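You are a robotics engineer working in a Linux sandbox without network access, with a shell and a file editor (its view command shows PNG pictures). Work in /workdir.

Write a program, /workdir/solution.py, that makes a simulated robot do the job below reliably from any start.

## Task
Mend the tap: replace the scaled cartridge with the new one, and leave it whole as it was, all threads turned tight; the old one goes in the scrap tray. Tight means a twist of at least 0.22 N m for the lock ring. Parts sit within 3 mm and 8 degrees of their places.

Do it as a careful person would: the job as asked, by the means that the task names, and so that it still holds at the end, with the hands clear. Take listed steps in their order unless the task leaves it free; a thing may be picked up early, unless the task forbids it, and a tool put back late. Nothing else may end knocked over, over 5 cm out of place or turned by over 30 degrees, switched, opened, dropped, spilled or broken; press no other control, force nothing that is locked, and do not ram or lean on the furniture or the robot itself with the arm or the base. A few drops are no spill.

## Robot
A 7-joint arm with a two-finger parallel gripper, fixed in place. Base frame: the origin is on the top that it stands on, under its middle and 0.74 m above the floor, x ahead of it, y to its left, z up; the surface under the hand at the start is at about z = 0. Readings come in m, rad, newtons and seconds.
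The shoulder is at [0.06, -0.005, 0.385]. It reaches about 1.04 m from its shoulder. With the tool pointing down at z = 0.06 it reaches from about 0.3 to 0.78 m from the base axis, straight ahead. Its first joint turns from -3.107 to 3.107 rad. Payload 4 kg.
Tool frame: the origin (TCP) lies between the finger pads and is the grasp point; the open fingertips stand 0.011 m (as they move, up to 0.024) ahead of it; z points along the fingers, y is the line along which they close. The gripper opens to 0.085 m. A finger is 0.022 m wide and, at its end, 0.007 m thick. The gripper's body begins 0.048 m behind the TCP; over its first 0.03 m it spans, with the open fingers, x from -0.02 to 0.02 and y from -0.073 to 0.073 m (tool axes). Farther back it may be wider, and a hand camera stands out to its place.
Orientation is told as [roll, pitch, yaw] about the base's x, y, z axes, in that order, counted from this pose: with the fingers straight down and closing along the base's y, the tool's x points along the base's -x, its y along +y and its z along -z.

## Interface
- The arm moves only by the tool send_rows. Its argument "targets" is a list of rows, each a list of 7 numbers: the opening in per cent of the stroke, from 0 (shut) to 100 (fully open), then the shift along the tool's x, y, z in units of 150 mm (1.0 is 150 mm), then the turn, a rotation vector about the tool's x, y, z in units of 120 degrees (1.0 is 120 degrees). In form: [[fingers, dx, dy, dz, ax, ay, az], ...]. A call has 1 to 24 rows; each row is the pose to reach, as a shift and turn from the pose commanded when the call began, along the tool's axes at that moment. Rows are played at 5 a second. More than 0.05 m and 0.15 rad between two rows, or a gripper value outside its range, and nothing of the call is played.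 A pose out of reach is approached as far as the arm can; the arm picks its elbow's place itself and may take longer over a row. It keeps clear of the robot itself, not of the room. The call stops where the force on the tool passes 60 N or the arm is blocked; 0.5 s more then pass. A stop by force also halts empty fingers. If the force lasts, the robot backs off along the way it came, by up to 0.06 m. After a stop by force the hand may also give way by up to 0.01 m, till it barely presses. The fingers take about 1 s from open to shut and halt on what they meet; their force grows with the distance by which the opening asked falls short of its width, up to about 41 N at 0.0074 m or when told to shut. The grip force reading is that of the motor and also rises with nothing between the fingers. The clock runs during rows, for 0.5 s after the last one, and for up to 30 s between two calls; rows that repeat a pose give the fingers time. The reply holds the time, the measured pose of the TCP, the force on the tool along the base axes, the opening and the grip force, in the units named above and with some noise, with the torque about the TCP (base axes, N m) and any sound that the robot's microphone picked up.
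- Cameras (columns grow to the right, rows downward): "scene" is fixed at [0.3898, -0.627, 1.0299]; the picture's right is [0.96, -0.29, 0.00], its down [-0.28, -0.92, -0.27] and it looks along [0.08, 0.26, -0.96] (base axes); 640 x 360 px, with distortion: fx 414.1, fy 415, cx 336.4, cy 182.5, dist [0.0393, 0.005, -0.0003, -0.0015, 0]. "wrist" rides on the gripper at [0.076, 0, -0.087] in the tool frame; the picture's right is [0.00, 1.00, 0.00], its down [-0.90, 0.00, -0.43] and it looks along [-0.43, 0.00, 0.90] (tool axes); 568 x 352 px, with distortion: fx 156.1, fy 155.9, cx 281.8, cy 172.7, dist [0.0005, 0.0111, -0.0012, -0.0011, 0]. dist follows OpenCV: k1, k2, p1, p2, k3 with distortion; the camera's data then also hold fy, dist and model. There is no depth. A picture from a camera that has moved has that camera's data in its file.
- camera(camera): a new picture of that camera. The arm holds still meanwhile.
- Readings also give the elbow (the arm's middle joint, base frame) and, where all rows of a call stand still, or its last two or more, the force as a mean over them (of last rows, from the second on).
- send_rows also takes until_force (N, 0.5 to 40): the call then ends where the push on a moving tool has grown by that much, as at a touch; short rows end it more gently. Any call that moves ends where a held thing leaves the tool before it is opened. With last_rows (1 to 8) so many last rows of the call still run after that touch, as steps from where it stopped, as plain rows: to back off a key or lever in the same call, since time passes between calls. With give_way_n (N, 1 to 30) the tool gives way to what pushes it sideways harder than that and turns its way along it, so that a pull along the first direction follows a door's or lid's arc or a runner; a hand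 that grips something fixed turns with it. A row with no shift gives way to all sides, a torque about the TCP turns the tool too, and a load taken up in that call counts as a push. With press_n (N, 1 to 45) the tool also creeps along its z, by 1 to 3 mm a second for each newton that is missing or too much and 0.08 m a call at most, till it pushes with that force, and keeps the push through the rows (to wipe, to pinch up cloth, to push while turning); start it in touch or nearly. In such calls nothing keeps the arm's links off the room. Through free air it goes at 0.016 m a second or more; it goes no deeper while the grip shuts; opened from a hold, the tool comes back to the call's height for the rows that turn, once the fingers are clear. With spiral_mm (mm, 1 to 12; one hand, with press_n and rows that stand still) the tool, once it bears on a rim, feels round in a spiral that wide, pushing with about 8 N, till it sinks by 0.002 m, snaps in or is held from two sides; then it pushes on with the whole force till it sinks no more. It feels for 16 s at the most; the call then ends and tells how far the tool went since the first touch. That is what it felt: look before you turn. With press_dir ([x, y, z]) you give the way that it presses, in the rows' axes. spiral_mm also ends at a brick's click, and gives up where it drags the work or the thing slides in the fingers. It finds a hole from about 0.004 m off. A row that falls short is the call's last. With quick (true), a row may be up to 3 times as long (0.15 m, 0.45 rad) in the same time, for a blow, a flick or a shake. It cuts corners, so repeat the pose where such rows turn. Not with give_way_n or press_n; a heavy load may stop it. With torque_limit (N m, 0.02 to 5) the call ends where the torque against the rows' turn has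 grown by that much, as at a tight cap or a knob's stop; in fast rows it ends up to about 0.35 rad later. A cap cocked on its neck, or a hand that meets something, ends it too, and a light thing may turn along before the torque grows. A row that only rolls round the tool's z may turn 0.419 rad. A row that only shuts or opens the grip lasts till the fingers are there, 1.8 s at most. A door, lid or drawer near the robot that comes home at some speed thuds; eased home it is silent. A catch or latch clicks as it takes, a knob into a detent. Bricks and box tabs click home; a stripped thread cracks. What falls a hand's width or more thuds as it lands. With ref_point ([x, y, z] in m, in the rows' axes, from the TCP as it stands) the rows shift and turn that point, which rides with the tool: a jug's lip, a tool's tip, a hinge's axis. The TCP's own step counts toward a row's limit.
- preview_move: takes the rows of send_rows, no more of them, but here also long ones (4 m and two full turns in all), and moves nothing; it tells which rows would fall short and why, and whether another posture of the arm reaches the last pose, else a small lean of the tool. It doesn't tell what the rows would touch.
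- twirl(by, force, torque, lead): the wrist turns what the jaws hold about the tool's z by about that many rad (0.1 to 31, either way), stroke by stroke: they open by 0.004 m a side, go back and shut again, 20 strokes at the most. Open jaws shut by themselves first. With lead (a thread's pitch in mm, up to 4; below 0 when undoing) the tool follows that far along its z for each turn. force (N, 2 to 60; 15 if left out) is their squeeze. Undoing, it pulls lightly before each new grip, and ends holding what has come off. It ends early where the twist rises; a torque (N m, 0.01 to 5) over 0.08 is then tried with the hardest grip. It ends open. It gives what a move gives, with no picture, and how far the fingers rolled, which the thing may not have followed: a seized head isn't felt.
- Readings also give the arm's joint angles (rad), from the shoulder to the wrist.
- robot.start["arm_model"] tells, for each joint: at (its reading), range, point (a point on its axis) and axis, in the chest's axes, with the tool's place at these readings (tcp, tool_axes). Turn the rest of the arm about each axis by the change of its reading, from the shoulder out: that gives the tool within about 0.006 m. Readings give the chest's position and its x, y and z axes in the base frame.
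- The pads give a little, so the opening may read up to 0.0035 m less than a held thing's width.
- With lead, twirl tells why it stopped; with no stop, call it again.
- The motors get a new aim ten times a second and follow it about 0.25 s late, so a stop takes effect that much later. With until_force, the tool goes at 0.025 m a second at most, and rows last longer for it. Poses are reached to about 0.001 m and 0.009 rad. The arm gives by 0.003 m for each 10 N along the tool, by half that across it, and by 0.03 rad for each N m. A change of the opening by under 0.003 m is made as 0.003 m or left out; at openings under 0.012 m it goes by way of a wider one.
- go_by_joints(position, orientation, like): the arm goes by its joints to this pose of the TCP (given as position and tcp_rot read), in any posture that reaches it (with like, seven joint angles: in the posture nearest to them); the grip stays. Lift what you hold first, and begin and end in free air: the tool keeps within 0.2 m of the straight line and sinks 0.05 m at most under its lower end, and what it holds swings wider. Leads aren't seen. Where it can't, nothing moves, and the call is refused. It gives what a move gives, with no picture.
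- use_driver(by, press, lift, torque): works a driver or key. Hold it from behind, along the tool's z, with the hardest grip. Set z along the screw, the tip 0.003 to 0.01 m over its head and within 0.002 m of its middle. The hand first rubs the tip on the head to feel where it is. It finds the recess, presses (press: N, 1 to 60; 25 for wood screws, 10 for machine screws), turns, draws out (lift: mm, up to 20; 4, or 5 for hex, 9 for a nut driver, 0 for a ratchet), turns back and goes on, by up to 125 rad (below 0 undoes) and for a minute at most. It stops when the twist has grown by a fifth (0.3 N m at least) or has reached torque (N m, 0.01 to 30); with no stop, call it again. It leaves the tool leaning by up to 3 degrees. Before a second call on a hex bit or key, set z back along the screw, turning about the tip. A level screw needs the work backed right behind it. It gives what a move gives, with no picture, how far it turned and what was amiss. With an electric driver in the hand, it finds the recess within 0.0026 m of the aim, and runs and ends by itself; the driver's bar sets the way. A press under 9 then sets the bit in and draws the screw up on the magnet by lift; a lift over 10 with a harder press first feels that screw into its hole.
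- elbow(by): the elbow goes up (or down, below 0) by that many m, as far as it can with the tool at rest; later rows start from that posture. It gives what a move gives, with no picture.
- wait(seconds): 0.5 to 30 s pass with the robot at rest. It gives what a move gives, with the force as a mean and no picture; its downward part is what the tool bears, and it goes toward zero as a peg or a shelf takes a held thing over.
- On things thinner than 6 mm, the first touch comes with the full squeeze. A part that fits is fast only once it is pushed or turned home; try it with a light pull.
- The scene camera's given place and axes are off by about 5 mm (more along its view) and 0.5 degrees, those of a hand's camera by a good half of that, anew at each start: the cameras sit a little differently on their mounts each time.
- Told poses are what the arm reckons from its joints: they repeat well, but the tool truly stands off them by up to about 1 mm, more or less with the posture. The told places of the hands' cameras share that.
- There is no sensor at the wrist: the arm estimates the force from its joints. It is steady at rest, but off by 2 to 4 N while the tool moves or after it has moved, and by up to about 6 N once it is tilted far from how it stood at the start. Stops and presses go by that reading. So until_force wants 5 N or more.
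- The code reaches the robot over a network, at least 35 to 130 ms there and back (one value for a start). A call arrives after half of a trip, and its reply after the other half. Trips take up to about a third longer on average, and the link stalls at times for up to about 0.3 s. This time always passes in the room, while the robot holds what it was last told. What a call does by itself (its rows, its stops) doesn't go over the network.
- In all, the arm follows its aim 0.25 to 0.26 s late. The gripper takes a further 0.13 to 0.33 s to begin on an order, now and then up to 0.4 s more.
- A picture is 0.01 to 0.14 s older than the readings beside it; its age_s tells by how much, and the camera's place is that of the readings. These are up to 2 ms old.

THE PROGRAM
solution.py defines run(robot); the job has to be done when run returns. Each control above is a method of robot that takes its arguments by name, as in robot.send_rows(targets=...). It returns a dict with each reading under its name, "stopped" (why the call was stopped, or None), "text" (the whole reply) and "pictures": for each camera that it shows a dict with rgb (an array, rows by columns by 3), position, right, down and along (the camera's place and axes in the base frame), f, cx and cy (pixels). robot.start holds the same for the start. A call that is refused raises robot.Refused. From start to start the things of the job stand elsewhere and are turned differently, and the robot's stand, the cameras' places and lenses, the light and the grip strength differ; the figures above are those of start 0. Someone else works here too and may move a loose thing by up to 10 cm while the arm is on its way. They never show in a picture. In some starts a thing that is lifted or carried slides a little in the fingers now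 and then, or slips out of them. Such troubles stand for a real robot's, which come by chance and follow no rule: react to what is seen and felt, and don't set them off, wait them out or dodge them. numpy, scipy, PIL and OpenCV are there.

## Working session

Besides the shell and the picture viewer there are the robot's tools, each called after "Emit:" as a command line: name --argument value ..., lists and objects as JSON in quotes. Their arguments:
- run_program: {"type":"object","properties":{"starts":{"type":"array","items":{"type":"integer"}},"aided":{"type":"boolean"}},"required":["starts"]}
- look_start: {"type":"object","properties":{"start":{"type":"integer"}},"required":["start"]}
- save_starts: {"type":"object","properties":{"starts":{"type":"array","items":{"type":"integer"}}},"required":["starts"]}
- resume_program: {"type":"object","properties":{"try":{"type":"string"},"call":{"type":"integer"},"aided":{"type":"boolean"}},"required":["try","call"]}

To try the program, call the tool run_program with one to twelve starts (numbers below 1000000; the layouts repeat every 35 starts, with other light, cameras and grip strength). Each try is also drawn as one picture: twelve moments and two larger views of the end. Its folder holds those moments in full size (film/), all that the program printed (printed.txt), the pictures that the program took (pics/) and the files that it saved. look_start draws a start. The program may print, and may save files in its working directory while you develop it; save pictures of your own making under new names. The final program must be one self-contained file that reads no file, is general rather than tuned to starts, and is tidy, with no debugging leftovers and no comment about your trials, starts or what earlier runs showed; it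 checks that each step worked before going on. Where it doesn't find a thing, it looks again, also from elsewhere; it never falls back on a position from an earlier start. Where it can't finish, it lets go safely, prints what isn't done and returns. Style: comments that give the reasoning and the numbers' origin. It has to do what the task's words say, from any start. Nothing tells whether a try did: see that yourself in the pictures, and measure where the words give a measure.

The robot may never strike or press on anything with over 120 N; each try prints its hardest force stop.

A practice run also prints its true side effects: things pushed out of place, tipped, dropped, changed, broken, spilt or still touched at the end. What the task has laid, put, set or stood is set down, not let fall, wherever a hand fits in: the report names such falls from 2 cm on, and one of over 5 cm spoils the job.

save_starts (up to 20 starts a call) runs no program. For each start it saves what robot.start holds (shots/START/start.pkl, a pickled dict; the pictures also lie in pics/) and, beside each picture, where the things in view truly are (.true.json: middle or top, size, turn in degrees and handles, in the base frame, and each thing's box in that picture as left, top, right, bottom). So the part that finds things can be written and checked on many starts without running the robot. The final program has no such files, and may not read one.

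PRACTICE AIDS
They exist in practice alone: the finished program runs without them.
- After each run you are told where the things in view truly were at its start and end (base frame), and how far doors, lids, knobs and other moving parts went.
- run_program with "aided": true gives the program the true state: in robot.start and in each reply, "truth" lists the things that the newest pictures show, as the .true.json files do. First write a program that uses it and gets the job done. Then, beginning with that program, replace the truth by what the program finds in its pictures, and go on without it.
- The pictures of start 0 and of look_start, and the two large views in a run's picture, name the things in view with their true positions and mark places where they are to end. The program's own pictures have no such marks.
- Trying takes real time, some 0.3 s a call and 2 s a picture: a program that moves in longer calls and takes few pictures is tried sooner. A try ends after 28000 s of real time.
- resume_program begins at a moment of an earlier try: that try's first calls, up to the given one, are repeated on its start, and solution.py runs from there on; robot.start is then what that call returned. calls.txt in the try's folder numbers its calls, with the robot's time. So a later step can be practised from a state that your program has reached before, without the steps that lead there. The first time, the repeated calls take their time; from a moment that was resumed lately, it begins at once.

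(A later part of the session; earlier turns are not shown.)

```bash
cd /workdir && cat dev/src/2*
```

```text
def sample(image, pixels, how=cv2.INTER_LINEAR):
    return cv2.remap(image, pixels.astype(np.float32), None, how)


class View:
    """One picture with its camera; for the hand's camera also the tool's (position, axes, opening)."""

    def __init__(self, picture):
        self.rgb = rgb = picture["rgb"].astype(np.float32)
        self.told_origin = np.array(picture["position"], float)
        # The axes are told to four places only, so they are made square again.
        self.told_axes = Rotation.from_matrix([picture["right"], picture["down"], picture["along"]]).as_matrix()
        self.origin, self.axes, self.hand = self.told_origin, self.told_axes, None
        self.focal = np.array([picture["f"], picture.get("fy", picture["f"])])
        self.middle = np.array([picture["cx"], picture["cy"]])
        self.dist = np.array(picture.get("dist", np.zeros(5)), float)
        self.tinted = cache(lambda tint: tint(rgb).astype(np.float32))

    def project(self, points):
        """Pixels of base-frame points (any shape, last axis xyz); far outside for those not ahead."""
        q = (points - self.origin) @ self.axes.T
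        ahead = q[..., 2] > 0.01
        depth = np.where(ahead, q[..., 2], 1.0)
        x, y = q[..., 0] / depth, q[..., 1] / depth
        rr = x * x + y * y
        k1, k2, p1, p2, k3 = self.dist
        gain = 1 + rr * (k1 + rr * (k2 + rr * k3))
        bent = np.stack([x * gain + 2 * p1 * x * y + p2 * (rr + 2 * x * x),
                         y * gain + p1 * (rr + 2 * y * y) + 2 * p2 * x * y], -1)
        # Well beyond the picture's corners the lens formula folds back into it.
        corner = np.sum((self.middle / self.focal) ** 2)
        return np.where((ahead & (rr < 1.5 * corner))[..., None], bent * self.focal + self.middle, -1e4)

    def rays(self, pixels):
        flat = (np.reshape(pixels, (-1, 1, 2)) - self.middle) / self.focal
        flat = cv2.undistortPoints(flat.astype(float), np.eye(3), self.dist).reshape(-1, 2)
        return np.column_stack([flat, np.ones(len(flat))]) @ self.axes

    def on_level(self, pixels, z):
        """Where the pixels' rays meet the height z."""
        rays = self.rays(pixels)
        return self.origin + rays * ((z - self.origin[2]) / rays[:, 2:])

    def inside(self, pixels, margin=2):
        height, width = self.rgb.shape[:2]
        return np.all((pixels >= margin) & (pixels <= [width - 1 - margin, height - 1 - margin]), -1)

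    def behind_hand(self, points):
        """Which points the fingers, their links or the palm hide, all taken as boxes."""
        if self.hand is None:
            return np.zeros(points.shape[:-1], bool)
        tcp, R, opening = self.hand
        eye, inner = (self.origin - tcp) @ R, opening / 2 + 0.0005
        way = (points - self.origin) @ R + 1e-9
        boxes = [((-0.04, -0.08, -0.1), (0.02, 0.08, -0.048))]
        for side in (-1, 1):
            boxes += [((-0.012, side * inner, -0.05), (0.012, side * (inner + 0.009), finger_lead(opening) + 0.001)),
                      ((-0.02, side * (inner + 0.006), -0.05), (0.02, side * 0.075, -0.006))]
        hidden = False
        for corners in np.array(boxes):
            a, b = (corners[0] - eye) / way, (corners[1] - eye) / way
            hidden = hidden | (np.minimum(a, b).max(-1) < np.minimum(np.maximum(a, b).min(-1), 1))
        return hidden

    @cached_property
    def grain(self):
        """Each pixel's edge direction as (cos, sin) of its doubled angle, fading below 3 levels a pixel."""
        smooth = cv2.GaussianBlur(self.rgb, (0, 0), 0.7)
        gx, gy = cv2.Scharr(smooth, -1, 1, 0) / 32, cv2.Scharr(smooth, -1, 0, 1) / 32
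        xx, yy, xy = (gx * gx).mean(-1), (gy * gy).mean(-1), (gx * gy).mean(-1)
        return np.stack([xx - yy, 2 * xy], -1) / (xx + yy + 3.0 ** 2)[..., None]

    def softened(self, point, spread):
        """A copy whose grain is blurred by `spread`, as seen at this point, for searches on a coarse grid."""
        soft = copy(self)
        soft.grain = cv2.GaussianBlur(self.grain, (0, 0), self.focal[0] * spread / np.linalg.norm(point - self.origin))
        return soft

    def across(self, points, onward):
        """The grain that an edge from each point towards its neighbour would have."""
        x, y = np.moveaxis(self.project(onward) - self.project(points), -1, 0)
        return np.stack([y * y - x * x, -2 * x * y], -1) / (x * x + y * y + 1e-12)[..., None]

    def sweep(self, image, points, shifts):
        """An image's values at [shift, point]. The lens is taken to bend the points as it does unshifted."""
        q = (points - self.origin) @ self.axes.T
        bend = (self.project(points) - self.focal * q[:, :2] / q[:, 2:]).astype(np.float32)
        q, shifts = q.astype(np.float32).T, (shifts @ self.axes.T).astype(np.float32).T
        depth = shifts[2, :, None] + q[2]
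        x, y = ((shifts[i, :, None] + q[i]) / depth * np.float32(self.focal[i]) + bend[:, i] for i in (0, 1))
        return cv2.remap(image, x, y, cv2.INTER_LINEAR)

    def plan(self, centre, half, z, pitch):
        """The picture laid flat at height z: colours [ix, iy], which are in view, and their places."""
        ticks = np.arange(-round(half / pitch), round(half / pitch) + 1) * pitch
        x, y = np.meshgrid(centre[0] + ticks, centre[1] + ticks, indexing="ij")
        points = np.stack([x, y, np.full_like(x, z)], -1)
        pixels = self.project(points)
        return sample(self.rgb, pixels), self.inside(pixels) & ~self.behind_hand(points), points[..., :2]


def warmth(rgb):
    """ln(red / blue): about 0.6 on the board's wood, 0.25 on the bench, 0.1 on the plinth."""
    return np.log((rgb[..., 0] + 6) / (rgb[..., 2] + 6))


def redness(rgb):
    """ln(red / green): above 0.5 in the tray, about 0.22 on the board, 0 on the bench."""
    return np.log((rgb[..., 0] + 6) / (rgb[..., 1] + 6))


def best_box(field, seen, places, half, yaws, band, allowed=True):
    """The rectangle whose inner band stands highest above its outer band in a plan's `field`.

    Only the difference counts, so a colour cast drops out. Gives (difference, middle, yaw)."""
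    pitch = places[1, 0, 0] - places[0, 0, 0]
    reach = int((np.hypot(*half) + band) / pitch) + 1
    x, y = np.mgrid[-reach:reach + 1, -reach:reach + 1] * pitch
    seen = seen.astype(np.float32)
    known = (field * seen).astype(np.float32)

    def mean(mask):
        kernel = (mask / mask.sum()).astype(np.float32)
        share = cv2.filter2D(seen, -1, kernel, borderType=cv2.BORDER_CONSTANT)
        return cv2.filter2D(known, -1, kernel, borderType=cv2.BORDER_CONSTANT) / np.maximum(share, 0.01), share

    best = (-np.inf, None, None)
    for yaw in yaws:
        c, s = heading(yaw)
        out = np.maximum(abs(c * x + s * y) - half[0], abs(c * y - s * x) - half[1])
        (inner, share_in), (outer, share_out) = mean((out < 0) & (out > -band)), mean((out > 0) & (out < band))
        score = np.where((share_in > 0.6) & (share_out > 0.4) & allowed, inner - outer, -np.inf)
        i = np.unravel_index(np.argmax(score), score.shape)
        if score[i] > best[0]:
            best = (float(score[i]), places[i], yaw)
    return best


def on_board(places, board, margin=0.0):
    return np.all(abs((places - board[:2]) @ spin(board[2])[:2, :2]) < BOARD_HALF + margin, -1)


def rough_board(view):
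    """(x, y, yaw) of the wooden board within the arm's reach, or None.

    The board stands some 0.3 above the bench in this field, other things by 0.15 at most."""
    centre, yaws = np.zeros(2), np.radians(np.arange(0, 180, 5))
    for half, pitch, within in ((1.3, 0.012, 0.85), (0.55, 0.005, 0.05)):
        rgb, seen, places = view.plan(centre, half, BOARD_Z, pitch)
        field = np.clip(redness(rgb) + 0.5 * warmth(rgb), 0, 0.7)
        near = np.linalg.norm(places - centre, axis=-1) < within
        score, centre, yaw = best_box(field, seen, places, BOARD_HALF, yaws, 0.03, near)
        if score < 0.17:
            return None
        yaws = yaw + np.radians(np.arange(-5, 5.1, 1))
    return np.r_[centre, yaw]


def rough_plinth(view, board):
    """(x, y, yaw up to half a turn) of the grey plinth, some 0.45 colder and darker than the wood."""
    rgb, seen, places = view.plan(board[:2], 0.6, 0.03, 0.005)
    field = -np.minimum(warmth(rgb), 0.75) - 0.25 * np.log(np.clip(rgb.mean(-1), 50, 150))
    score, middle, yaw = best_box(field, seen & (redness(rgb) < 0.5), places, PLINTH_HALF,
                                  np.radians(np.arange(0, 180, 4)), 0.035, on_board(places, board, -0.05))
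    return np.r_[middle, yaw] if score > 0.28 else None


def rough_tray(view, board):
    """(x, y, yaw) of the red tray, some 0.3 redder than the wood."""
    rgb, seen, places = view.plan(board[:2], 0.6, 0.022, 0.005)
    score, middle, yaw = best_box(np.clip(redness(rgb), 0.25, 0.6), seen, places, TRAY_HALF,
                                  np.radians(np.arange(0, 180, 10)), 0.03, on_board(places, board, 0.05))
    return np.r_[middle, yaw] if score > 0.17 else None


def find_edges(view, points, outward, reach, contrast=None):
    """For each point of a modelled outline, the strongest edge across it within `reach` pixels.

    `points` is (n, 2, 3): each with a neighbour a little way along the outline; `outward` points
    off the outline. `contrast` weighs red, green and blue into a value that must rise outwards;
    without it any change of colour counts. Gives pixels, unit normals and slopes (levels a pixel)."""
    pixels = view.project(points[:, 0])
    along = view.project(points[:, 1]) - pixels
    along /= np.maximum(np.linalg.norm(along, axis=1, keepdims=True), 1e-9)
    normal = along[:, ::-1] * [1, -1]
    normal *= np.where(np.sum(normal * (view.project(points[:, 0] + 1e-4 * outward) - pixels), 1) < 0, -1, 1)[:, None]
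    steps = np.arange(-reach - 2, reach + 2.01, 0.25)
    across = pixels[:, None] + steps[:, None] * normal[:, None]
    profile = sum(sample(view.rgb, across + side * along[:, None], cv2.INTER_CUBIC) for side in (-0.8, 0, 0.8)) / 3
    slope = 4 * ndimage.gaussian_filter1d(profile, 2.0, axis=1, order=1)[:, 7:-7]
    steps = steps[7:-7]
    slope = np.linalg.norm(slope, axis=2) / np.sqrt(3) if contrast is None else slope @ contrast
    # Of two like edges the nearer one wins; a slope that still rises at the search's end is none.
    peak = (slope[:, 1:-1] >= slope[:, :-2]) & (slope[:, 1:-1] > slope[:, 2:])
    worth = peak * slope[:, 1:-1] * (1 - 0.5 * (steps[1:-1] / reach) ** 2)
    rows, k = np.arange(len(pixels)), np.argmax(worth, 1) + 1
    low, top, high = slope[rows, k - 1], slope[rows, k], slope[rows, k + 1]
    offset = steps[k] + 0.125 * np.clip((high - low) / np.maximum(2 * top - low - high, 1e-6), -1, 1)
    found = (worth[rows, k - 1] > 0) & view.inside(pixels, reach + 2) & ~view.behind_hand(points[:, 0])
    return pixels + offset[:, None] * normal, normal, np.where(found, top, 0.0)


DOTS_CLEAR = 0.08    # a clear pair scores 0.15 to 0.35; glare or chance 0.04 at most


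def find_dots(view, centre, half, z):
    """The red and the blue dot on the lever's hub at height z: (score, red xy, blue xy)."""
    pitch = 0.0005
    rgb, seen, places = view.plan(centre, half + 0.012, z, pitch)
    red, green, blue = np.moveaxis(rgb, -1, 0)
    fields = (red - green) / (red + green + 30), (blue - red) / (blue + red + 30)
    x, y = np.mgrid[-14:15, -14:15] * pitch
    spots = []
    for field in fields:
        # A dot stands above its surroundings on every side, which an edge does not.
        smooth = cv2.GaussianBlur(field, (0, 0), 2.0)
        rim = (abs(np.hypot(x, y) - 0.0058) < pitch).astype(np.uint8)
        spots.append(np.where(seen, smooth - cv2.dilate(smooth, rim), -1).astype(np.float32))
    x, y = np.mgrid[-30:31, -30:31] * pitch
    apart = (abs(np.hypot(x, y) - 2 * DOTS[1]) < 0.0015).astype(np.uint8)
    score = np.minimum(spots[0], cv2.dilate(spots[1], apart))
    first = places[np.unravel_index(np.argmax(score), score.shape)]
    partner = np.where(abs(np.linalg.norm(places - first, axis=-1) - 2 * DOTS[1]) < 0.0015, spots[1], -1)
    second = places[np.unravel_index(np.argmax(partner), score.shape)]
    middles = []
    for middle, field in zip((first, second), (red - green, blue - red)):
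        for _ in range(3):
            r = np.linalg.norm(places - middle, axis=-1)
            lift = field - np.median(field[abs(r - 0.0058) < 0.0008])
            peak = max(np.median(lift[r < 0.0015]), 1e-3)
            weight = np.clip(lift / peak, 0.2, 0.8) - 0.2
            weight = weight * (r < 0.0052) + 1e-9 * (r < 0.001)
            middle = np.tensordot(weight, places, 2) / weight.sum()
        middles.append(middle)
    return float(score.max()), *middles


def round_points(r, z, middle=(0.0, 0.0), spacing=0.002):
    """Points round a level circle, each with a neighbour, and the outward directions."""
    angles = np.linspace(0, 2 * np.pi, max(10, int(2 * np.pi * r / spacing)), endpoint=False)
    outward = np.column_stack([np.cos(angles), np.sin(angles), 0 * angles])
    points = at(middle, z) + r * outward
    return np.stack([points, points + 1e-4 * np.cross(UP, outward)], 1), outward


def brass(rgb):
    """0 on wood (ln green/blue about 0.35), 1 on brass (0.8 and more)."""
    return np.clip((np.log((rgb[..., 1] + 6) / (rgb[..., 2] + 6)) - 0.45) / 0.3, 0, 1)


def chrome(rgb):
    """1 on grey, 0 on wood, on the bench's green and on blue."""
    return np.clip(2 - abs(np.log((rgb[..., 1] + 6) / (rgb[..., 2] + 6)) - 0.08) / 0.12, 0, 1)


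def blue(rgb):
    return np.clip(-warmth(rgb) / 0.3, 0, 1)


def tan(rgb):
    """1 on the old cartridge's scale, and on wood too; 0 on the plinth and in the tray."""
    return np.clip((warmth(rgb) - 0.25) / 0.15, 0, 1) * np.clip((0.55 - redness(rgb)) / 0.15, 0, 1)


def line_points(start, end, outward, spacing):
    """Points along a straight edge, each with a neighbour, and the outward directions."""
    way = np.subtract(end, start)
    count = int(np.linalg.norm(way) / spacing)
    points = start + np.outer((np.arange(count) + 0.5) / max(count, 1), way)
    return np.stack([points, points + 1e-4 * way / np.linalg.norm(way)], 1), np.tile(outward, (count, 1))


class Shape:
    """What a part looks like, in its own axes from the middle of its foot.

    circles: (r, z, middle, contrast) of its round edges; lines: (start, end, outward) of straight ones;
    drums: (bore, r, bottom, top) that make up its bulk; tint: the test of the colour on the circles
    `coloured` (r, z), which what lies round the part should fail."""

    def __init__(self, circles, drums, tint, coloured, lines=()):
        self.circles, self.drums, self.tint, self.coloured, self.lines = circles, drums, tint, coloured, lines
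        # The colour's weight in any pose and place: chrome mirrors what lies beside it, tan is the wood's too.
        self.trust = {chrome: 0.0, tan: 0.1}.get(tint, 0.3)
        # Likeness and share of edges found average 0.52 to 0.9 on a part, under 0.45 on other things.
< truncated lines 287-307 >
...edges(self, view, foot, R):
        """(points, outward, contrast) for each edge that the part does not hide, its drums' flanks included."""
        eye = (view.origin - foot) @ R
        marks, off_axis, bore = list(self.marks), np.hypot(*eye[:2]), self.drums[0][0]
        if bore and eye[2] < -0.3 * off_axis:      # from below its mouth shows, at a flat angle only as a second rim
            marks.append((*round_points(bore - 0.0004, 0.0), None))
        for _, r, bottom, top in self.drums:
            for side in (-1, 1) if off_axis > 1.5 * r else ():
                outward = at(heading(direction(eye) + side * np.arccos(r / off_axis)), 0)
                marks.append((*line_points(r * outward + bottom * UP, r * outward + top * UP, outward, 0.002), None))
        clear = self.visible(np.concatenate([points[:, 0] for points, _, _ in marks]), eye)
        for (points, outward, contrast), keep in zip(marks, np.split(clear, np.cumsum([len(m[0]) for m in marks]))):
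            if keep.sum() > 1:
                yield points[keep], outward[keep], contrast

    def scores(self, view, foot, R, shifts, colour=0.4):
        """How like the part the picture is at each place foot + shifts, by edge directions and colour: 0..1."""
        eye = (view.origin - foot) @ R
        points = foot + np.concatenate([points for points, _, _ in self.edges(view, foot, R)])[::2] @ R.T
        points = points[view.inside(view.project(points[:, 0])) & ~view.behind_hand(points[:, 0])]
        if len(points) < 8:
            return np.zeros(len(shifts))
        # An edge that runs away from the camera counts for less, as it shows shorter.
        way = points[:, 0] - view.origin
        length = np.linalg.norm(np.cross(points[:, 1] - points[:, 0], way), axis=1) / np.linalg.norm(way, axis=1)
        wanted = view.across(points[:, 0], points[:, 1]) * length[:, None] / length.sum()
        grain = view.sweep(view.grain, points[:, 0], shifts)
        score = (1 - colour) * grain.reshape(len(shifts), -1) @ wanted.astype(np.float32).ravel()
        # A point is seen beside the part if one far behind it is visible.
        for patch, sign in ((self.inner[self.visible(self.inner, eye)], colour),
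                            (self.outer[self.visible(2 * self.outer - eye, eye)], -colour)):
            if colour and len(patch):
                score += sign * view.sweep(view.tinted(self.tint), foot + patch @ R.T, shifts).mean(1)
        return score

    def search(self, views, foot, R, shifts, colour=0.4, cost=0.0):
        """The best of the places foot + shifts over these views: (score, place).

        With a `cost` for each m of shift, the part stays put unless the pictures speak against that."""
        scores = np.mean([self.scores(view, foot, R, shifts, colour) for view in views], 0)
        best = np.argmax(scores - cost * np.linalg.norm(shifts, axis=1))
        return float(scores[best]), foot + shifts[best]

    def fit(self, views, foot, R, slack, axes=np.eye(3), pivot=0.0):
        """Fit the edges: (foot, axes of the part, share of its edges that were found).

        `slack` is the spread expected about the pose given, in shift and in turn along `axes`.
        The part turns about the point at the height `pivot` over its foot."""
        def pose(change):
            turned = Rotation.from_rotvec(axes @ change[3:]).as_matrix() @ R
            return foot + axes @ change[:3] + pivot * (R - turned)[:, 2], turned

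        def misses(change):
            p, turned = pose(change)
            return np.concatenate([np.sum((view.project(p + points @ turned.T) - pixels) * normals, 1)
                                   for view, points, pixels, normals in marks])

        slack, change = np.asarray(slack, float), np.zeros(6)
        for reach in (3.0, 2.0, 1.5):
            (p, turned), marks, sought = pose(change), [], 0
            for view in views:
                for points, outward, contrast in self.edges(view, p, turned):
                    placed = p + points @ turned.T
                    pixels, normals, slope = find_edges(view, placed, outward @ turned.T, reach, contrast)
                    marks.append((view, points[slope > 2.5, 0], pixels[slope > 2.5], normals[slope > 2.5]))
                    sought += np.sum(~view.behind_hand(placed[:, 0]))
            change = slack * least_squares(lambda c: np.r_[0.8 * damped(misses(c * slack), reach / 4), c],
                                           change / slack, max_nfev=12).x
        return *pose(change), np.sum(abs(misses(change)) < 0.7) / max(sought, 1)


def damped(misses, scale):
    """Misses (pixels) that count ever less beyond `scale`, since some edges found are the wrong ones."""
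    return np.sign(misses) * scale * np.sqrt(np.log1p((misses / scale) ** 2))


def square_grid(half, pitch):
    ticks = np.arange(-round(half / pitch), round(half / pitch) + 1) * pitch
    return np.array([(x, y, 0.0) for x in ticks for y in ticks])


AXIS = (0.0, 0.0)
BLUE_INSIDE, RED_INSIDE = np.array([0.5, 0.0, -0.5]), np.array([-0.5, 0.5, 0.0])
LEVER = Shape([(0.0208, 0.0299, AXIS, None), (0.0234, 0.0011, AXIS, None), (0.0057, 0.0, AXIS, None),
               (0.0027, 0.0299, (DOTS[0], DOTS[1]), RED_INSIDE), (0.0027, 0.0299, (DOTS[0], -DOTS[1]), BLUE_INSIDE)],
              [(0.0, 0.0234, 0.0, 0.026), (0.0, 0.0208, 0.026, 0.0299)], chrome, [(0.016, 0.0299), (0.016, 0.0)])
# With its handle the lever is found more surely, but only where its turn about the hub is known.
HANDLE = [((-0.0875, y, z), (-0.024, y, z), (0.0, np.sign(y), 0.0)) for y in (-0.0075, 0.0075) for z in (0.0295, 0.022)]
WHOLE_LEVER = Shape(LEVER.circles, LEVER.drums, chrome, LEVER.coloured, HANDLE)
SHROUD = Shape([(0.0132, 0.027, AXIS, None), (0.0278, 0.0005, AXIS, None), (0.0278, 0.020, AXIS, None)],
               [(0.026, 0.0278, 0.0, 0.020), (0.0132, 0.024, 0.024, 0.027)], chrome, [(0.019, 0.027), (0.019, 0.025)])
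RING = Shape([(0.024, 0.0153, AXIS, None), (0.0125, 0.0153, AXIS, None), (0.0241, 0.0012, AXIS, None)],
             [(0.021, 0.024, 0.0, 0.0153), (0.0125, 0.021, 0.0125, 0.0153)], brass, [(0.018, 0.0153), (0.018, 0.0125)])
CARTRIDGE = Shape([(0.0171, 0.0082, AXIS, BLUE_INSIDE), (0.0173, 0.0369, AXIS, BLUE_INSIDE),
                   (0.012, 0.0369, AXIS, -BLUE_INSIDE), (0.012, 0.0494, AXIS, None), (0.0171, 0.0, AXIS, None)],
                  [(0.0, 0.0171, 0.0, 0.0369), (0.0, 0.012, 0.0369, 0.0494), (0.0, 0.006, 0.0494, 0.068)],
                  blue, [(0.015, 0.037), (0.0172, 0.03), (0.0172, 0.015)])
SCALED = Shape([(r, z, middle, None) for r, z, middle, _ in CARTRIDGE.circles[1:]], CARTRIDGE.drums,
               tan, CARTRIDGE.coloured)
# In the tap only the cartridge's top shows, inside the neck.
SUNK = Shape(CARTRIDGE.circles[1:4], CARTRIDGE.drums[1:], blue, CARTRIDGE.coloured[:1])
NECK = Shape([(0.0178, 0.0125, AXIS, None), (0.0206, 0.0125, AXIS, None)], [(0.0178, 0.0206, 0.0, 0.0125)],
             brass, [(0.0192, 0.0125)])


def turned_copies(points, foot, R, turns):
    """A part's points for each of these turns about its own axis: (turn, point, xyz)."""
    return foot + np.einsum("ij,tjk,nk->tni", R, spin(turns), points)


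def handle_scores(views, foot, R, turns):
    """How well each turn of the lever fits the edges of its handle; unlike its dots they outlast glare."""
    edges = np.concatenate([line_points(*line, 0.003)[0] for line in HANDLE[::2]])
    points, onward = turned_copies(edges[:, 0], foot, R, turns), turned_copies(edges[:, 1], foot, R, turns)
    total = count = 0
    for view in views:
        pixels = view.project(points)
        seen = view.inside(pixels) & ~view.behind_hand(points)
        agreement = np.sum(sample(view.grain, pixels) * view.across(points, onward), -1)
        total, count = total + np.sum(agreement * seen, 1), count + seen.sum(1)
    return total / np.maximum(count, len(edges) / 2)


def handle_turn(views, foot, R, turns):
    return crest(turns, handle_scores(views, foot, R, turns))


def dot_scores(views, foot, R, turns):
    """How much warmer the red dot's place is than the blue one's, for each turn; 0 where they face away."""
    points = turned_copies(np.array([(DOTS[0], side * DOTS[1], 0.0299) for side in (1, -1)]), foot, R, turns)
    facing = [view for view in views if (view.origin - points[0, 0]) @ R[:, 2] > 0.02]
    return sum(sample(view.tinted(warmth), view.project(points)) @ [0.5, -0.5] for view in facing) / max(len(facing), 1)


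def lug_turn(views, foot, R, turns):
    """(score, turn) that fits the white lug at the cartridge's -y.

    In the lesser of red and blue it is twice as bright as the wood or the blue body beside it."""
    lug = np.array([(x, -r, z) for x in (-0.002, 0.0, 0.002) for r, z in ((0.0186, 0.031), (0.0198, 0.031))])
    best = np.zeros(len(turns))
    for view in views:
        white = np.log(np.minimum(view.rgb[..., 0], view.rgb[..., 2]) + 20)
        levels, seen = [], True
        for aside in (0.0, -0.42, 0.42):
            points = turned_copies(lug, foot, R, turns + aside)
            levels.append(sample(white, view.project(points)).mean(1))
            clear = CARTRIDGE.visible((points.reshape(-1, 3) - foot) @ R, (view.origin - foot) @ R)
            seen &= np.all(clear.reshape(len(turns), -1) & ~view.behind_hand(points), 1)
        best = np.maximum(best, np.where(seen, levels[0] - np.maximum(*levels[1:]), 0))
    return crest(turns, best)


def crest(turns, scores):
    """The top score and the middle of the hump that it stands on."""
    top = np.argmax(scores)
    offsets = wrap(turns - turns[top])
    weights = np.maximum(scores - 0.6 * scores[top], 0) * (abs(offsets) < 0.25) + 1e-9 * (offsets == 0)
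    return float(scores[top]), turns[top] + weights @ offsets / weights.sum()


def box_outline(view, middle, yaw, levels, spacing):
    """Outline of stacked boxes from this view: on each side the level (half sizes, z) that stands out most."""
    points, outward = [], []
    for side in range(4):
        normal = at(heading(yaw + side * np.pi / 2), 0)
        along, eye = np.cross(UP, normal), (view.origin - at(middle, 0)) @ normal
        half, z = max(levels, key=lambda level: (level[0][side % 2] - eye) / (view.origin[2] - level[1]))
        length = half[1 - side % 2] - 0.01
        line = at(middle, z) + half[side % 2] * normal + np.arange(-length, length, spacing)[:, None] * along
        points.append(np.stack([line, line + 1e-4 * along], 1))
        outward.append(np.tile(normal, (len(line), 1)))
    return np.concatenate(points), np.concatenate(outward)


class Outline:
    """The edges of the plinth or the board as found in one view, kept in the thing's own axes."""

    def __init__(self, view, pose, middle, levels, spacing, contrast, reach):
        turn = spin(pose[2])
        points, outward = box_outline(view, pose[:2] + middle * turn[:2, 0], pose[2], levels, spacing)
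        pixels, normals, slope = find_edges(view, points, outward, reach, np.array(contrast))
        good = slope > 4
        self.view, self.pixels, self.normals = view, pixels[good], normals[good]
        self.points = (points[good, 0] - at(pose, 0)) @ turn

    def misses(self, pose):
        return np.sum((self.view.project(at(pose, 0) + self.points @ spin(pose[2]).T) - self.pixels) * self.normals, 1)


def plinth_outline(view, tap, reach):
    return Outline(view, tap, PLINTH_X, PLINTH_EDGES, 0.006, (0.5, 0.0, -0.5), reach)


def board_outline(view, board, reach):
    return Outline(view, board, 0.0, BOARD_EDGES, 0.02, (-1.3, 1.0, 0.3), reach)


def fit_plinth(view, tap):
    """The tap's (x, y, yaw) from its plinth in one view, or None; of some 130 edge points 75 or more agree."""
    for reach in (6, 3, 2):
        outline, last = plinth_outline(view, tap, reach), tap
        tap = least_squares(lambda pose: np.r_[damped(outline.misses(pose), reach / 4), (pose - last) / 0.01],
                            tap, x_scale=0.001).x
    return tap if np.sum(abs(outline.misses(tap)) < 0.7) > 40 else None


class Rig:
    """Where the hand's camera really sits. Its told place is off by some 3 mm, the job needs under 1."""

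    def __init__(self, view, p, R):
        self.place = (view.told_origin - p) @ R     # as told, in the tool's axes
        self.axes = view.told_axes @ R
        self.offset = np.zeros(3)                   # between told camera and told TCP, in the base's axes
        self.mount = np.zeros(6)                    # true against told: shift and turn in the camera's axes

    def apply(self, view, opening):
        origin, R = view.told_origin - self.offset, view.told_axes.T @ self.axes
        view.hand = origin - R @ self.place, R, opening
        view.origin = origin + self.mount[:3] @ view.told_axes
        view.axes = Rotation.from_rotvec(self.mount[3:]).as_matrix() @ view.told_axes
        return view

    def calibrate(self, shots, tap, board):
        """From (view, TCP, tool axes) all round the whole tap: the mount, then (tap, board) as x, y, yaw.

        The dots close by fix the camera's shift, the plinth and the board further off its turn."""
        views = [view for view, _, _ in shots]
        design = np.concatenate([np.column_stack([R, np.eye(3)[:, :2]]) for _, _, R in shots])
        told = np.linalg.lstsq(design, np.concatenate([view.told_origin - p for view, p, _ in shots]), rcond=None)[0]
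        self.place, self.offset = told[:3], at(told[3:], 0)
        self.axes = Rotation.from_matrix([view.told_axes @ R for view, _, R in shots]).mean().as_matrix()
        dots = []
        for view in views:
            score, *pair = find_dots(self.apply(view, STROKE), tap[:2], 0.02, HUB_Z)
            if score > DOTS_CLEAR:
                dots.append((view, view.project(np.array([at(dot, HUB_Z) for dot in pair]))))
        if len(dots) < 3:
            return None

        def dot_misses(pose):
            both = at(pose, HUB_Z) + np.array([[*DOTS, 0], [DOTS[0], -DOTS[1], 0]]) @ spin(pose[2]).T
            return np.concatenate([(view.project(both) - pixels).ravel() for view, pixels in dots])

        def misses(x):
            self.mount = x[:6]
            for view in views:
                self.apply(view, STROKE)
            edges = [plinth.misses(x[6:9]) for plinth in plinths] + [rim.misses(x[9:]) for rim in rims]
            return np.r_[damped(np.concatenate(edges), reach / 4), 5 * dot_misses(x[6:9]), x[:3] / 0.006, x[3:6] / 0.01]

        x = np.r_[self.mount, tap, board]
        for reach in (6, 4, 2, 2):
            plinths = [plinth_outline(view, x[6:9], reach) for view in views]
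            rims = [board_outline(view, x[9:], reach) for view in views]
            x = least_squares(misses, x, x_scale=0.001, max_nfev=8).x
            misses(x)
        say('cal', x[:3] * 1000, np.degrees(x[3:6]), self.offset * 1000, x[6:9], 'dots', len(dots), dot_misses(x[6:9]).std())  #D
        return (x[6:9], x[9:]) if np.sqrt(np.mean(dot_misses(x[6:9]) ** 2)) < 0.6 else None
```

```bash
cd /workdir && sed -n 40,75p dev/src/23_shapes.py; cat dev/sum3.py; V=1 W=200 python3 dev/sum3.py runs/036_start316 | cut -c1-220 | head -120
```

```text
    circles: (r, z, middle, contrast) of its round edges; lines: (start, end, outward) of straight ones;
    drums: (bore, r, bottom, top) that make up its bulk; tint: the test of the colour on the circles
    `coloured` (r, z), which what lies round the part should fail."""

    def __init__(self, circles, drums, tint, coloured, lines=()):
        self.circles, self.drums, self.tint, self.coloured, self.lines = circles, drums, tint, coloured, lines
        # The colour's weight in any pose and place: chrome mirrors what lies beside it, tan is the wood's too.
        self.trust = {chrome: 0.0, tan: 0.1}.get(tint, 0.3)
        # Likeness and share of edges found average 0.52 to 0.9 on a part, under 0.45 on other things.
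        # The scaled cartridge hardly stands out from the wood: 0.46 to 0.7 against 0.38.
        self.enough = 0.42 if tint is tan else 0.48
        self.marks = [(*round_points(r, z, middle), contrast) for r, z, middle, contrast in circles]
        self.marks += [(*line_points(*line, 0.002), None) for line in lines]
        halo = [(r + 0.005, z) for _, r, bottom, top in drums for z in (bottom - 0.003, top + 0.003)]
        self.inner, self.outer = (np.concatenate([round_points(r, z, spacing=0.008)[0][:, 0] for r, z in rings])
                                  for rings in (coloured, halo))

    def visible(self, points, eye):
        """Which points have no drum's wall between them and the eye; a foot's edge shows up to 1.3 mm high."""
        way = eye - points + 1e-9
        nearest = -np.sum(points[:, :2] * way[:, :2], 1) / np.sum(way[:, :2] ** 2, 1)
        clear = np.ones(len(points), bool)
        for bore, r, bottom, top in self.drums:
            enter, leave = np.clip(np.sort([(z - points[:, 2]) / way[:, 2] for z in (bottom + 0.0013, top)], 0), 0, 1)
            first, closest, last = (np.linalg.norm(points[:, :2] + share[:, None] * way[:, :2], axis=1)
                                    for share in (enter, np.clip(nearest, enter, leave), leave))
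            clear &= (leave - enter < 1e-4) | (closest > r - 0.0002) | (np.maximum(first, last) < bore + 0.0002)
        return clear

    def edges(self, view, foot, R):
        """(points, outward, contrast) for each edge that the part does not hide, its drums' flanks included."""
        eye = (view.origin - foot) @ R
        marks, off_axis, bore = list(self.marks), np.hypot(*eye[:2]), self.drums[0][0]
        if bore and eye[2] < -0.3 * off_axis:      # from below its mouth shows, at a flat angle only as a second rim
            marks.append((*round_points(bore - 0.0004, 0.0), None))
"""recovery-centred log summary"""
import sys,re,os
for d in sys.argv[1:]:
    print('==',d.split('start')[1]); on=False; last=None; tr={}; prev=''
    for l in open(d+'/log.txt'):
        w=l.split()
        if len(w)<3 or not w[1].startswith('#'):
            if not re.match('position|tcp_rot|contact|moment|opening|grasp_f|elbow|out of',l): print(l.rstrip()[:200])
            continue
        t=' '.join(w[2:])
        if t.startswith(('INJECT','PRINT')) and 'mended' not in t: on=True
        if t.startswith('STEP'): on=False
        if t.startswith('truth'): tr[t.split('[')[0]]=t; continue
        if on or t.startswith(('wrist flip','END','!short')):
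            if t.startswith(('grip','!heard: pop','!stopped stopped in row')) and 'held thing' in t+' held thing'*(t.startswith(('grip','!heard'))): continue
            if t==last: continue
            if t.startswith('truth'): tr[t.split('[')[0]]=t; continue
            if t.startswith(('likely','wrist flip','swing','leaned')) and 'V' not in os.environ: continue
            if t.startswith('away') and 'True' in t or 'slipped out' in t and prev.startswith('INJECT'): continue
            if t.startswith('stand') and 'True' in t and abs(float(w[-1]))<3: continue
            prev=t
            if t.startswith('inspect'):
                nm={'lever':'tap lever','shroud':'dome shroud','lock':'lock ring','scaled':'scaled cartridge','new':'cartridge'}[w[3]]
                T=tr.get('truth '+nm+' '); n=[float(x) for x in re.findall(r'-?\d+\.?\d*',t)]
                t=f'insp {w[3]} s{n[4]} t{n[-1]:.0f}'
                if T:
                    m=[float(x) for x in re.findall(r'-?\d+\.?\d*',T)]
                    t+=f' | true {m[:3]} t{m[4]:.0f} e{1000*sum((a-b)**2 for a,b in zip(m[:3],n[5:8]))**.5:.0f}'
            t=t.replace('width ','w').replace('winding ','wi').replace('lean ','l').replace('roll ','r')
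            last=t
            t=re.sub(r'(\d\.\d{3})\d+',r'\1',t).replace('slipped out of the fingers','slipped').replace('cartridge','cart').replace('[ ','[').replace(' ]',']')
            if t.startswith('PRINT'): t='<'+t.split(': ',1)[-1]+'>'
            if t.startswith('inspect'): t=re.sub(r'\[.*?\] 0\.0\d+ ','',t,count=1)
            print(w[0],w[1],t[:int(os.environ.get('W',130))])
== 316
109 #19 INJECT lever 0.077 [0.001, -0.505, 0.239] 0.0
128 #23 insp lever s0.43 t86 | true [0.007, -0.485, 0.072] t0 e92
169 #29 likely [(0.9, [0.011, -0.514, 0.068]), (0.32, [0.08, -0.742, 0.023]), (0.31, [0.348, -0.779, 0.014])]
184 #33 insp lever s0.48 t167 | true [0.007, -0.485, 0.072] t0 e5
210 #37 insp lever s0.29 t96 | true [0.007, -0.485, 0.072] t0 e285
234 #41 insp lever s0.42 t102 | true [0.007, -0.485, 0.072] t0 e459
234 #41 <the lever is nowhere to be seen>
262 #45 insp lever s0.43 t87 | true [0.007, -0.485, 0.072] t0 e93
304 #51 likely [(0.9, [0.009, -0.517, 0.068]), (0.52, [0.08, -0.742, 0.023]), (0.49, [0.345, -0.782, 0.014]), (0.41, [0.027, -0.704, 0.014])]
319 #55 insp lever s0.47 t171 | true [0.007, -0.485, 0.072] t0 e1
345 #59 insp lever s0.3 t80 | true [0.007, -0.485, 0.072] t0 e95
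373 #63 insp lever s0.4 t103 | true [0.007, -0.485, 0.072] t0 e124
401 #67 insp lever s0.0 t0 | true [0.007, -0.485, 0.072] t0 e261
428 #71 insp lever s0.3 t95 | true [0.007, -0.485, 0.072] t0 e151
457 #75 insp lever s0.38 t91 | true [0.007, -0.485, 0.072] t0 e159
457 #75 <the lever is nowhere to be seen>
484 #79 insp lever s0.38 t95 | true [0.007, -0.485, 0.072] t0 e137
523 #85 likely [(0.88, [0.011, -0.514, 0.068]), (0.34, [0.012, -0.387, 0.023]), (0.31, [-0.106, -0.466, 0.023])]
540 #89 insp lever s0.47 t164 | true [0.007, -0.485, 0.072] t0 e7
565 #93 insp lever s0.3 t88 | true [0.007, -0.485, 0.072] t0 e95
592 #97 insp lever s0.25 t105 | true [0.007, -0.485, 0.072] t0 e96
592 #97 <the lever is nowhere to be seen>
617 #101 insp lever s0.4 t4 | true [0.007, -0.485, 0.072] t0 e116
654 #107 likely [(0.9, [0.011, -0.514, 0.068])]
670 #111 insp lever s0.48 t165 | true [0.007, -0.485, 0.072] t0 e7
670 #111 pick_up lever w0.047 l1.05 r-0.26 wi1.77 room 0.004
689 #111 leaned [-2.3 1.6 -0.8 0.6 -0. 1.7 1.9] [-0.222, -0.311, 0.384]
701 #111 away [-0.644 -0. 0.764] False [0.13 -0.48 0.04 -0.]
701 #111 <the lever slipped>
711 #111 swing [-2.3 1.2 -0.9 0.7 -0.2 1.9 1.7] [-1.7 0.5 0. 1.5 -0. 1.2 0.]
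721 #115 insp lever s0.37 t97 | true [0.007, -0.467, 0.072] t0 e129
759 #121 likely [(0.9, [0.003, -0.5, 0.068]), (0.34, [0.11, -0.42, 0.023])]
774 #125 insp lever s0.44 t171 | true [0.007, -0.467, 0.072] t0 e5
805 #129 insp lever s0.29 t103 | true [0.007, -0.467, 0.072] t0 e154
805 #129 <the lever is nowhere to be seen>
830 #133 insp lever s0.44 t86 | true [0.007, -0.467, 0.072] t0 e91
868 #139 likely [(0.89, [0.003, -0.5, 0.068]), (0.44, [0.077, -0.745, 0.023]), (0.42, [0.079, -0.643, 0.023]), (0.42, [-0.06, -0.538, 0.023])]
883 #143 insp lever s0.41 t172 | true [0.007, -0.467, 0.072] t0 e5
905 #147 insp lever s0.3 t83 | true [0.007, -0.467, 0.072] t0 e101
932 #151 insp lever s0.36 t90 | true [0.007, -0.467, 0.072] t0 e171
962 #155 insp lever s0.29 t87 | true [0.007, -0.467, 0.072] t0 e198
993 #159 insp lever s0.32 t109 | true [0.007, -0.467, 0.072] t0 e198
1029 #163 insp lever s0.39 t82 | true [0.007, -0.467, 0.072] t0 e215
1029 #163 <the lever is nowhere to be seen>
1054 #167 insp lever s0.41 t3 | true [0.007, -0.467, 0.072] t0 e121
1095 #173 likely [(0.89, [0.003, -0.5, 0.068]), (0.33, [-0.06, -0.538, 0.023])]
1110 #177 insp lever s0.42 t164 | true [0.007, -0.467, 0.072] t0 e7
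1134 #181 insp lever s0.3 t83 | true [0.007, -0.467, 0.072] t0 e106
1134 #181 <the lever is nowhere to be seen>
1134 #181 <take the lever off; take the shroud off; take the lock ring off; put the scaled cart in the tray; put the new cart in; screw the lock ring tight; snap the shroud on; snap the lever on.>
1149 #181 END cpu 388
```

```bash
cd /workdir && cat dev/q4.py dev/q3.py dev/cases.py dev/off.py; grep -n "truth tap lever" runs/036_start316/log.txt | head -8; ls runs/036_start316/pics | head -5; ls runs/036_start316
```

```text
exec(open('/workdir/dev/q3.py').read().split("if __name__")[0])
ims=[]
for a in sys.argv[1:]:
    run,n=a.split('#'); c=[c for c in C if c['run']==run and c['n']==int(n)][0]; j,part,views=setup(c)
    s,f,R=how_it_lies(part,views,c['near'],c['half'],j.bench); print(run,n,round(s,2),f,R[:,2],c['near'],c['T'] and (c['T']['centre'],c['T']['tilt']))
    ims+=[draw(v,WHOLE_LEVER if part.handle else part.shape,f,R,2,60) for v in views]
grid(ims,4)
"""offline how_it_lies on logged cases: q3.py part [mintilt maxtilt]"""
exec(open('/workdir/dev/off.py').read())
import lib; _DBG=lib._DBG; lib.say=lambda *a:None
C=pickle.load(open('/workdir/dev/cases.pkl','rb'))
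def here(c): return c['T'] is not None and np.abs(np.array(c['T']['centre'])-c['near']).max()<c['half']+(.03 if c['part']=='lever' else .003)
AT={'lever':'lever','shroud':'shroud','lock':'ring','scaled':'old','new':'new'}
NM={'lever':'tap lever','shroud':'dome shroud','ring':'lock ring','old':'scaled cartridge','new':'cartridge'}
def setup(c):
    j=Job(Fake()); b=j.bench; b.tap,b.board,b.tray=c['tap'],c['board'],c['tray']
    for a,n in NM.items():
        p=getattr(j,a); t=c['others'].get(n); p.on_tap=False
        if t and t['tilt']<5 and np.hypot(*(np.array(t['centre'][:2])-b.tap[:2]))<(.04 if a=='lever' else .01): p.foot,p.axes,p.on_tap=at(b.tap,p.seat),spin(b.tap[2]),True
    rig=Rig.__new__(Rig); rig.__dict__.update(c['rig']); views=[]
    for P in c['pics']:
        P=dict(P); P['rgb']=cv2.imdecode(P['rgb'],1); views.append(rig.apply(View(P),P['opening']))
    return j,getattr(j,AT[c['part']]),views
if __name__=='__main__':
    lo,hi=(map(float,sys.argv[2:4]) if len(sys.argv)>3 else (-2,181)); ims=[]
    for c in C:
        tt=c['T']['tilt'] if here(c) else -1
        if c['part']!=sys.argv[1] or not lo<=tt<=hi: continue
        j,part,views=setup(c)
        s,f,R=how_it_lies(part,views,c['near'],c['half'],j.bench)
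        flip=max([p[0] for p in _DBG[1:] if p[2][:,2]@R[:,2]<-.8]+[0]); other=max([p[0] for p in _DBG[1:] if abs(p[2][:,2]@R[:,2])<.9]+[0])
        e=np.linalg.norm(f+R@[-.032*bool(part.handle),0,part.height/2]-c['T']['centre'])*1000 if tt>=0 else 0
        print(c['run'],c['n'],f'true {tt:.0f} got {np.degrees(np.arccos(R[2,2])):.0f} e{e:.0f} was {c["score"]} now {s:.2f} flip {flip:.2f} other {other:.2f}',R[:,2].round(1))
        if len(ims)<16: ims+=[draw(v,WHOLE_LEVER if part.handle else part.shape,f,R,3,45) for v in views]
    grid(ims,4)
"""collect logged inspections that have a truth near the place looked at -> dev/cases.pkl (pictures included)"""
import re,glob,pickle,numpy as np
NM={'lever':'tap lever','shroud':'dome shroud','lock':'lock ring','scaled':'scaled cartridge','new':'cartridge'}
out=[]
for d in sorted(glob.glob('/workdir/runs/0[2-9][0-9]_start*')):
    if int(d.split('/')[-1][:3])<32: continue
    try: L=open(d+'/log.txt').read().splitlines(); D=pickle.load(open(d+'/db2.pkl','rb'))
    except Exception: continue
    seen=set()
    for l in L:
        w=l.split()
        if len(w)>3 and w[2]=='inspect':
            n=int(w[1][1:]); x=[float(v) for v in re.findall(r'-?\d+\.?\d*',' '.join(w[3:]))]
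            P=D['pics'][n-4:n]; T=[t for p in P for t in (p['truth'] or []) if t['name']==NM[w[3]] and 'centre' in t]
            if not P[0]['truth']: continue
            T=T[-1] if T else None
            key=(w[3],tuple(np.round(x[:2],2)),T and round(T["tilt"]/10),x[4]>.42)
            if key in seen: continue
            seen.add(key)
            others={t['name']:t for p in P for t in p['truth'] if 'centre' in t}
            out.append(dict(run=d.split('/')[-1],n=n,part=w[3],near=np.array(x[:3]),half=x[3],score=x[4],T=T,others=others,pics=P,rig=D['rig'],tap=D['tap'],board=D['board'],tray=D['tray']))
pickle.dump(out,open('/workdir/dev/cases.pkl','wb'))
import collections
def here(c): return c['T'] is not None and np.abs(np.array(c['T']['centre'])-c['near']).max()<c['half']+(.03 if c['part']=='lever' else .003)
print(collections.Counter((c['part'],here(c) and round(c['T']['tilt']/45)*45) for c in out))
"""offline Job from a debug run"""
import sys; sys.path.insert(0,'/workdir/dev')
from lib import *
for f in sorted(glob.glob('/workdir/dev/src/[45]*.py')): exec(compile(open(f).read(),f,'exec'))
class Fake:
    start=pickle.load(open('/workdir/shots/0/start.pkl','rb')); Refused=RuntimeError
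def job_of(d,gone=(),only=None):
    V,D=load2(d,only); j=Job(Fake()); b=j.bench; b.tap,b.board,b.tray=D['tap'],D['board'],D['tray']
    for p in (j.lever,j.shroud,j.ring,j.old): p.foot,p.axes=at(b.tap,p.seat),spin(b.tap[2])
    for n in gone: getattr(j,n).foot,getattr(j,n).on_tap=None,False
    return j,V
def show(V,I,shape,foot,R,sc=3,half=60): return [draw(V[i],shape,foot,R,sc,half)[...,::-1] for i in I]
5:5 #1       truth tap lever [0.047, -0.507, 0.188] -57.0 0
22:119 #20       truth tap lever [0.007, -0.485, 0.072] -79.0 0
56:713 #112       truth tap lever [0.007, -0.467, 0.072] -92.0 0
000_scene.json
000_scene.png
000_wrist.json
000_wrist.png
004_wrist.json
calls.txt
db2.pkl
film
film.png
log.txt
pics
printed.txt
solution.py
```

```bash
cd /workdir && V=1 W=170 python3 dev/sum3.py runs/036_start317 | cut -c1-200 | head -90
```

```text
== 317
105 #19 INJECT lever 0.197 [-0.031, -0.464, 0.200] 0.0
124 #23 insp lever s0.42 t5 | true [-0.009, -0.477, 0.055] t60 e167
160 #29 likely [(0.83, [-0.041, -0.461, 0.023]), (0.3, [0.161, -0.431, 0.023])]
176 #33 insp lever s0.31 t108 | true [-0.009, -0.477, 0.055] t60 e28
204 #37 insp lever s0.36 t88 | true [-0.009, -0.477, 0.055] t60 e152
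204 #37 <the lever is nowhere to be seen>
231 #41 insp lever s0.41 t88 | true [-0.009, -0.477, 0.055] t60 e135
269 #47 likely [(0.83, [-0.038, -0.459, 0.023]), (0.3, [0.156, -0.43, 0.023])]
285 #51 insp lever s0.31 t106 | true [-0.009, -0.477, 0.055] t60 e47
314 #55 insp lever s0.4 t89 | true [-0.009, -0.477, 0.055] t60 e180
314 #55 <the lever is nowhere to be seen>
340 #59 insp lever s0.42 t6 | true [-0.009, -0.477, 0.055] t60 e168
376 #65 likely [(0.78, [-0.041, -0.461, 0.023]), (0.39, [0.043, -0.41, 0.023]), (0.36, [0.128, -0.401, 0.023]), (0.33, [-0.005, -0.587, 0.023])]
392 #69 insp lever s0.33 t105 | true [-0.009, -0.477, 0.055] t60 e47
417 #73 insp lever s0.31 t94 | true [-0.009, -0.477, 0.055] t60 e46
443 #77 insp lever s0.38 t83 | true [-0.009, -0.477, 0.055] t60 e161
475 #81 insp lever s0.36 t78 | true [-0.009, -0.477, 0.055] t60 e146
475 #81 <the lever is nowhere to be seen>
499 #85 insp lever s0.43 t6 | true [-0.009, -0.477, 0.055] t60 e168
534 #91 likely [(0.8, [-0.041, -0.461, 0.023]), (0.38, [0.156, -0.425, 0.023])]
549 #95 insp lever s0.31 t108 | true [-0.009, -0.477, 0.055] t60 e27
577 #99 insp lever s0.37 t88 | true [-0.009, -0.477, 0.055] t60 e152
577 #99 <the lever is nowhere to be seen>
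601 #103 insp lever s0.42 t3 | true [-0.009, -0.477, 0.055] t60 e172
636 #109 likely [(0.86, [-0.04, -0.456, 0.023]), (0.72, [0.009, -0.519, 0.068]), (0.53, [0.078, -0.476, 0.068]), (0.49, [0.167, -0.436, 0.023])]
651 #113 insp lever s0.32 t104 | true [-0.009, -0.477, 0.055] t60 e30
676 #117 insp lever s0.63 t60 | true [-0.009, -0.477, 0.055] t60 e1
676 #117 pick_up lever w0.047 l-0.43 r-0.33 wi0.19 room 0.003
701 #117 park lever [-0.086 -0.438 0.099] l0.16 wi1.86 room 0.054
712 #117 stand lever True 7.1
713 #117 held_back -0.003 -0.1
715 #117 pressed 7.0 of 53
734 #121 <PRINT lf.inspect(part, part.middle):>
           ~~~~~~~~~~~~^^^^^^^^^^^^^^^^^^^
  File "solution.py", line 1335, in inspect
    score, foot, axes = how_it_lies(part, views, near, half, self.bench)
                        ~~~~~~~~~~~^^^^^^^^^^^^^^^^^^^^^^^^^^^^^^^^^^^^^
  File "solution.py", line 1134, in how_it_lies
    scores = np.mean([part.shape.scores(view, near - axes @ middle, axes, shifts, colour) for view in soft], 0)
                      ~~~~~~~~~~~~~~~~~^^^^^^^^^^^^^^^^^^^^^^^^^^^^^^^^^^^^^^^^^^^^^^^^^^
  File "solution.py", line 593, in scores
    grain = view.sweep(view.grain, points[:, 0], shifts)
  File "solution.py", line 353, in sweep
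    return cv2.remap(image, x, y, cv2.INTER_LINEAR)
           ~~~~~~~~~^^^^^^^^^^^^^^^^^^^^^^^^^^^^^^^
cv2.error: OpenCV(4.12.0) /io/opencv/modules/imgproc/src/imgwarp.cpp:1703: error: (-215:Assertion failed) !_map1.empty() in function 'remap'


734 #121 END cpu 243
```

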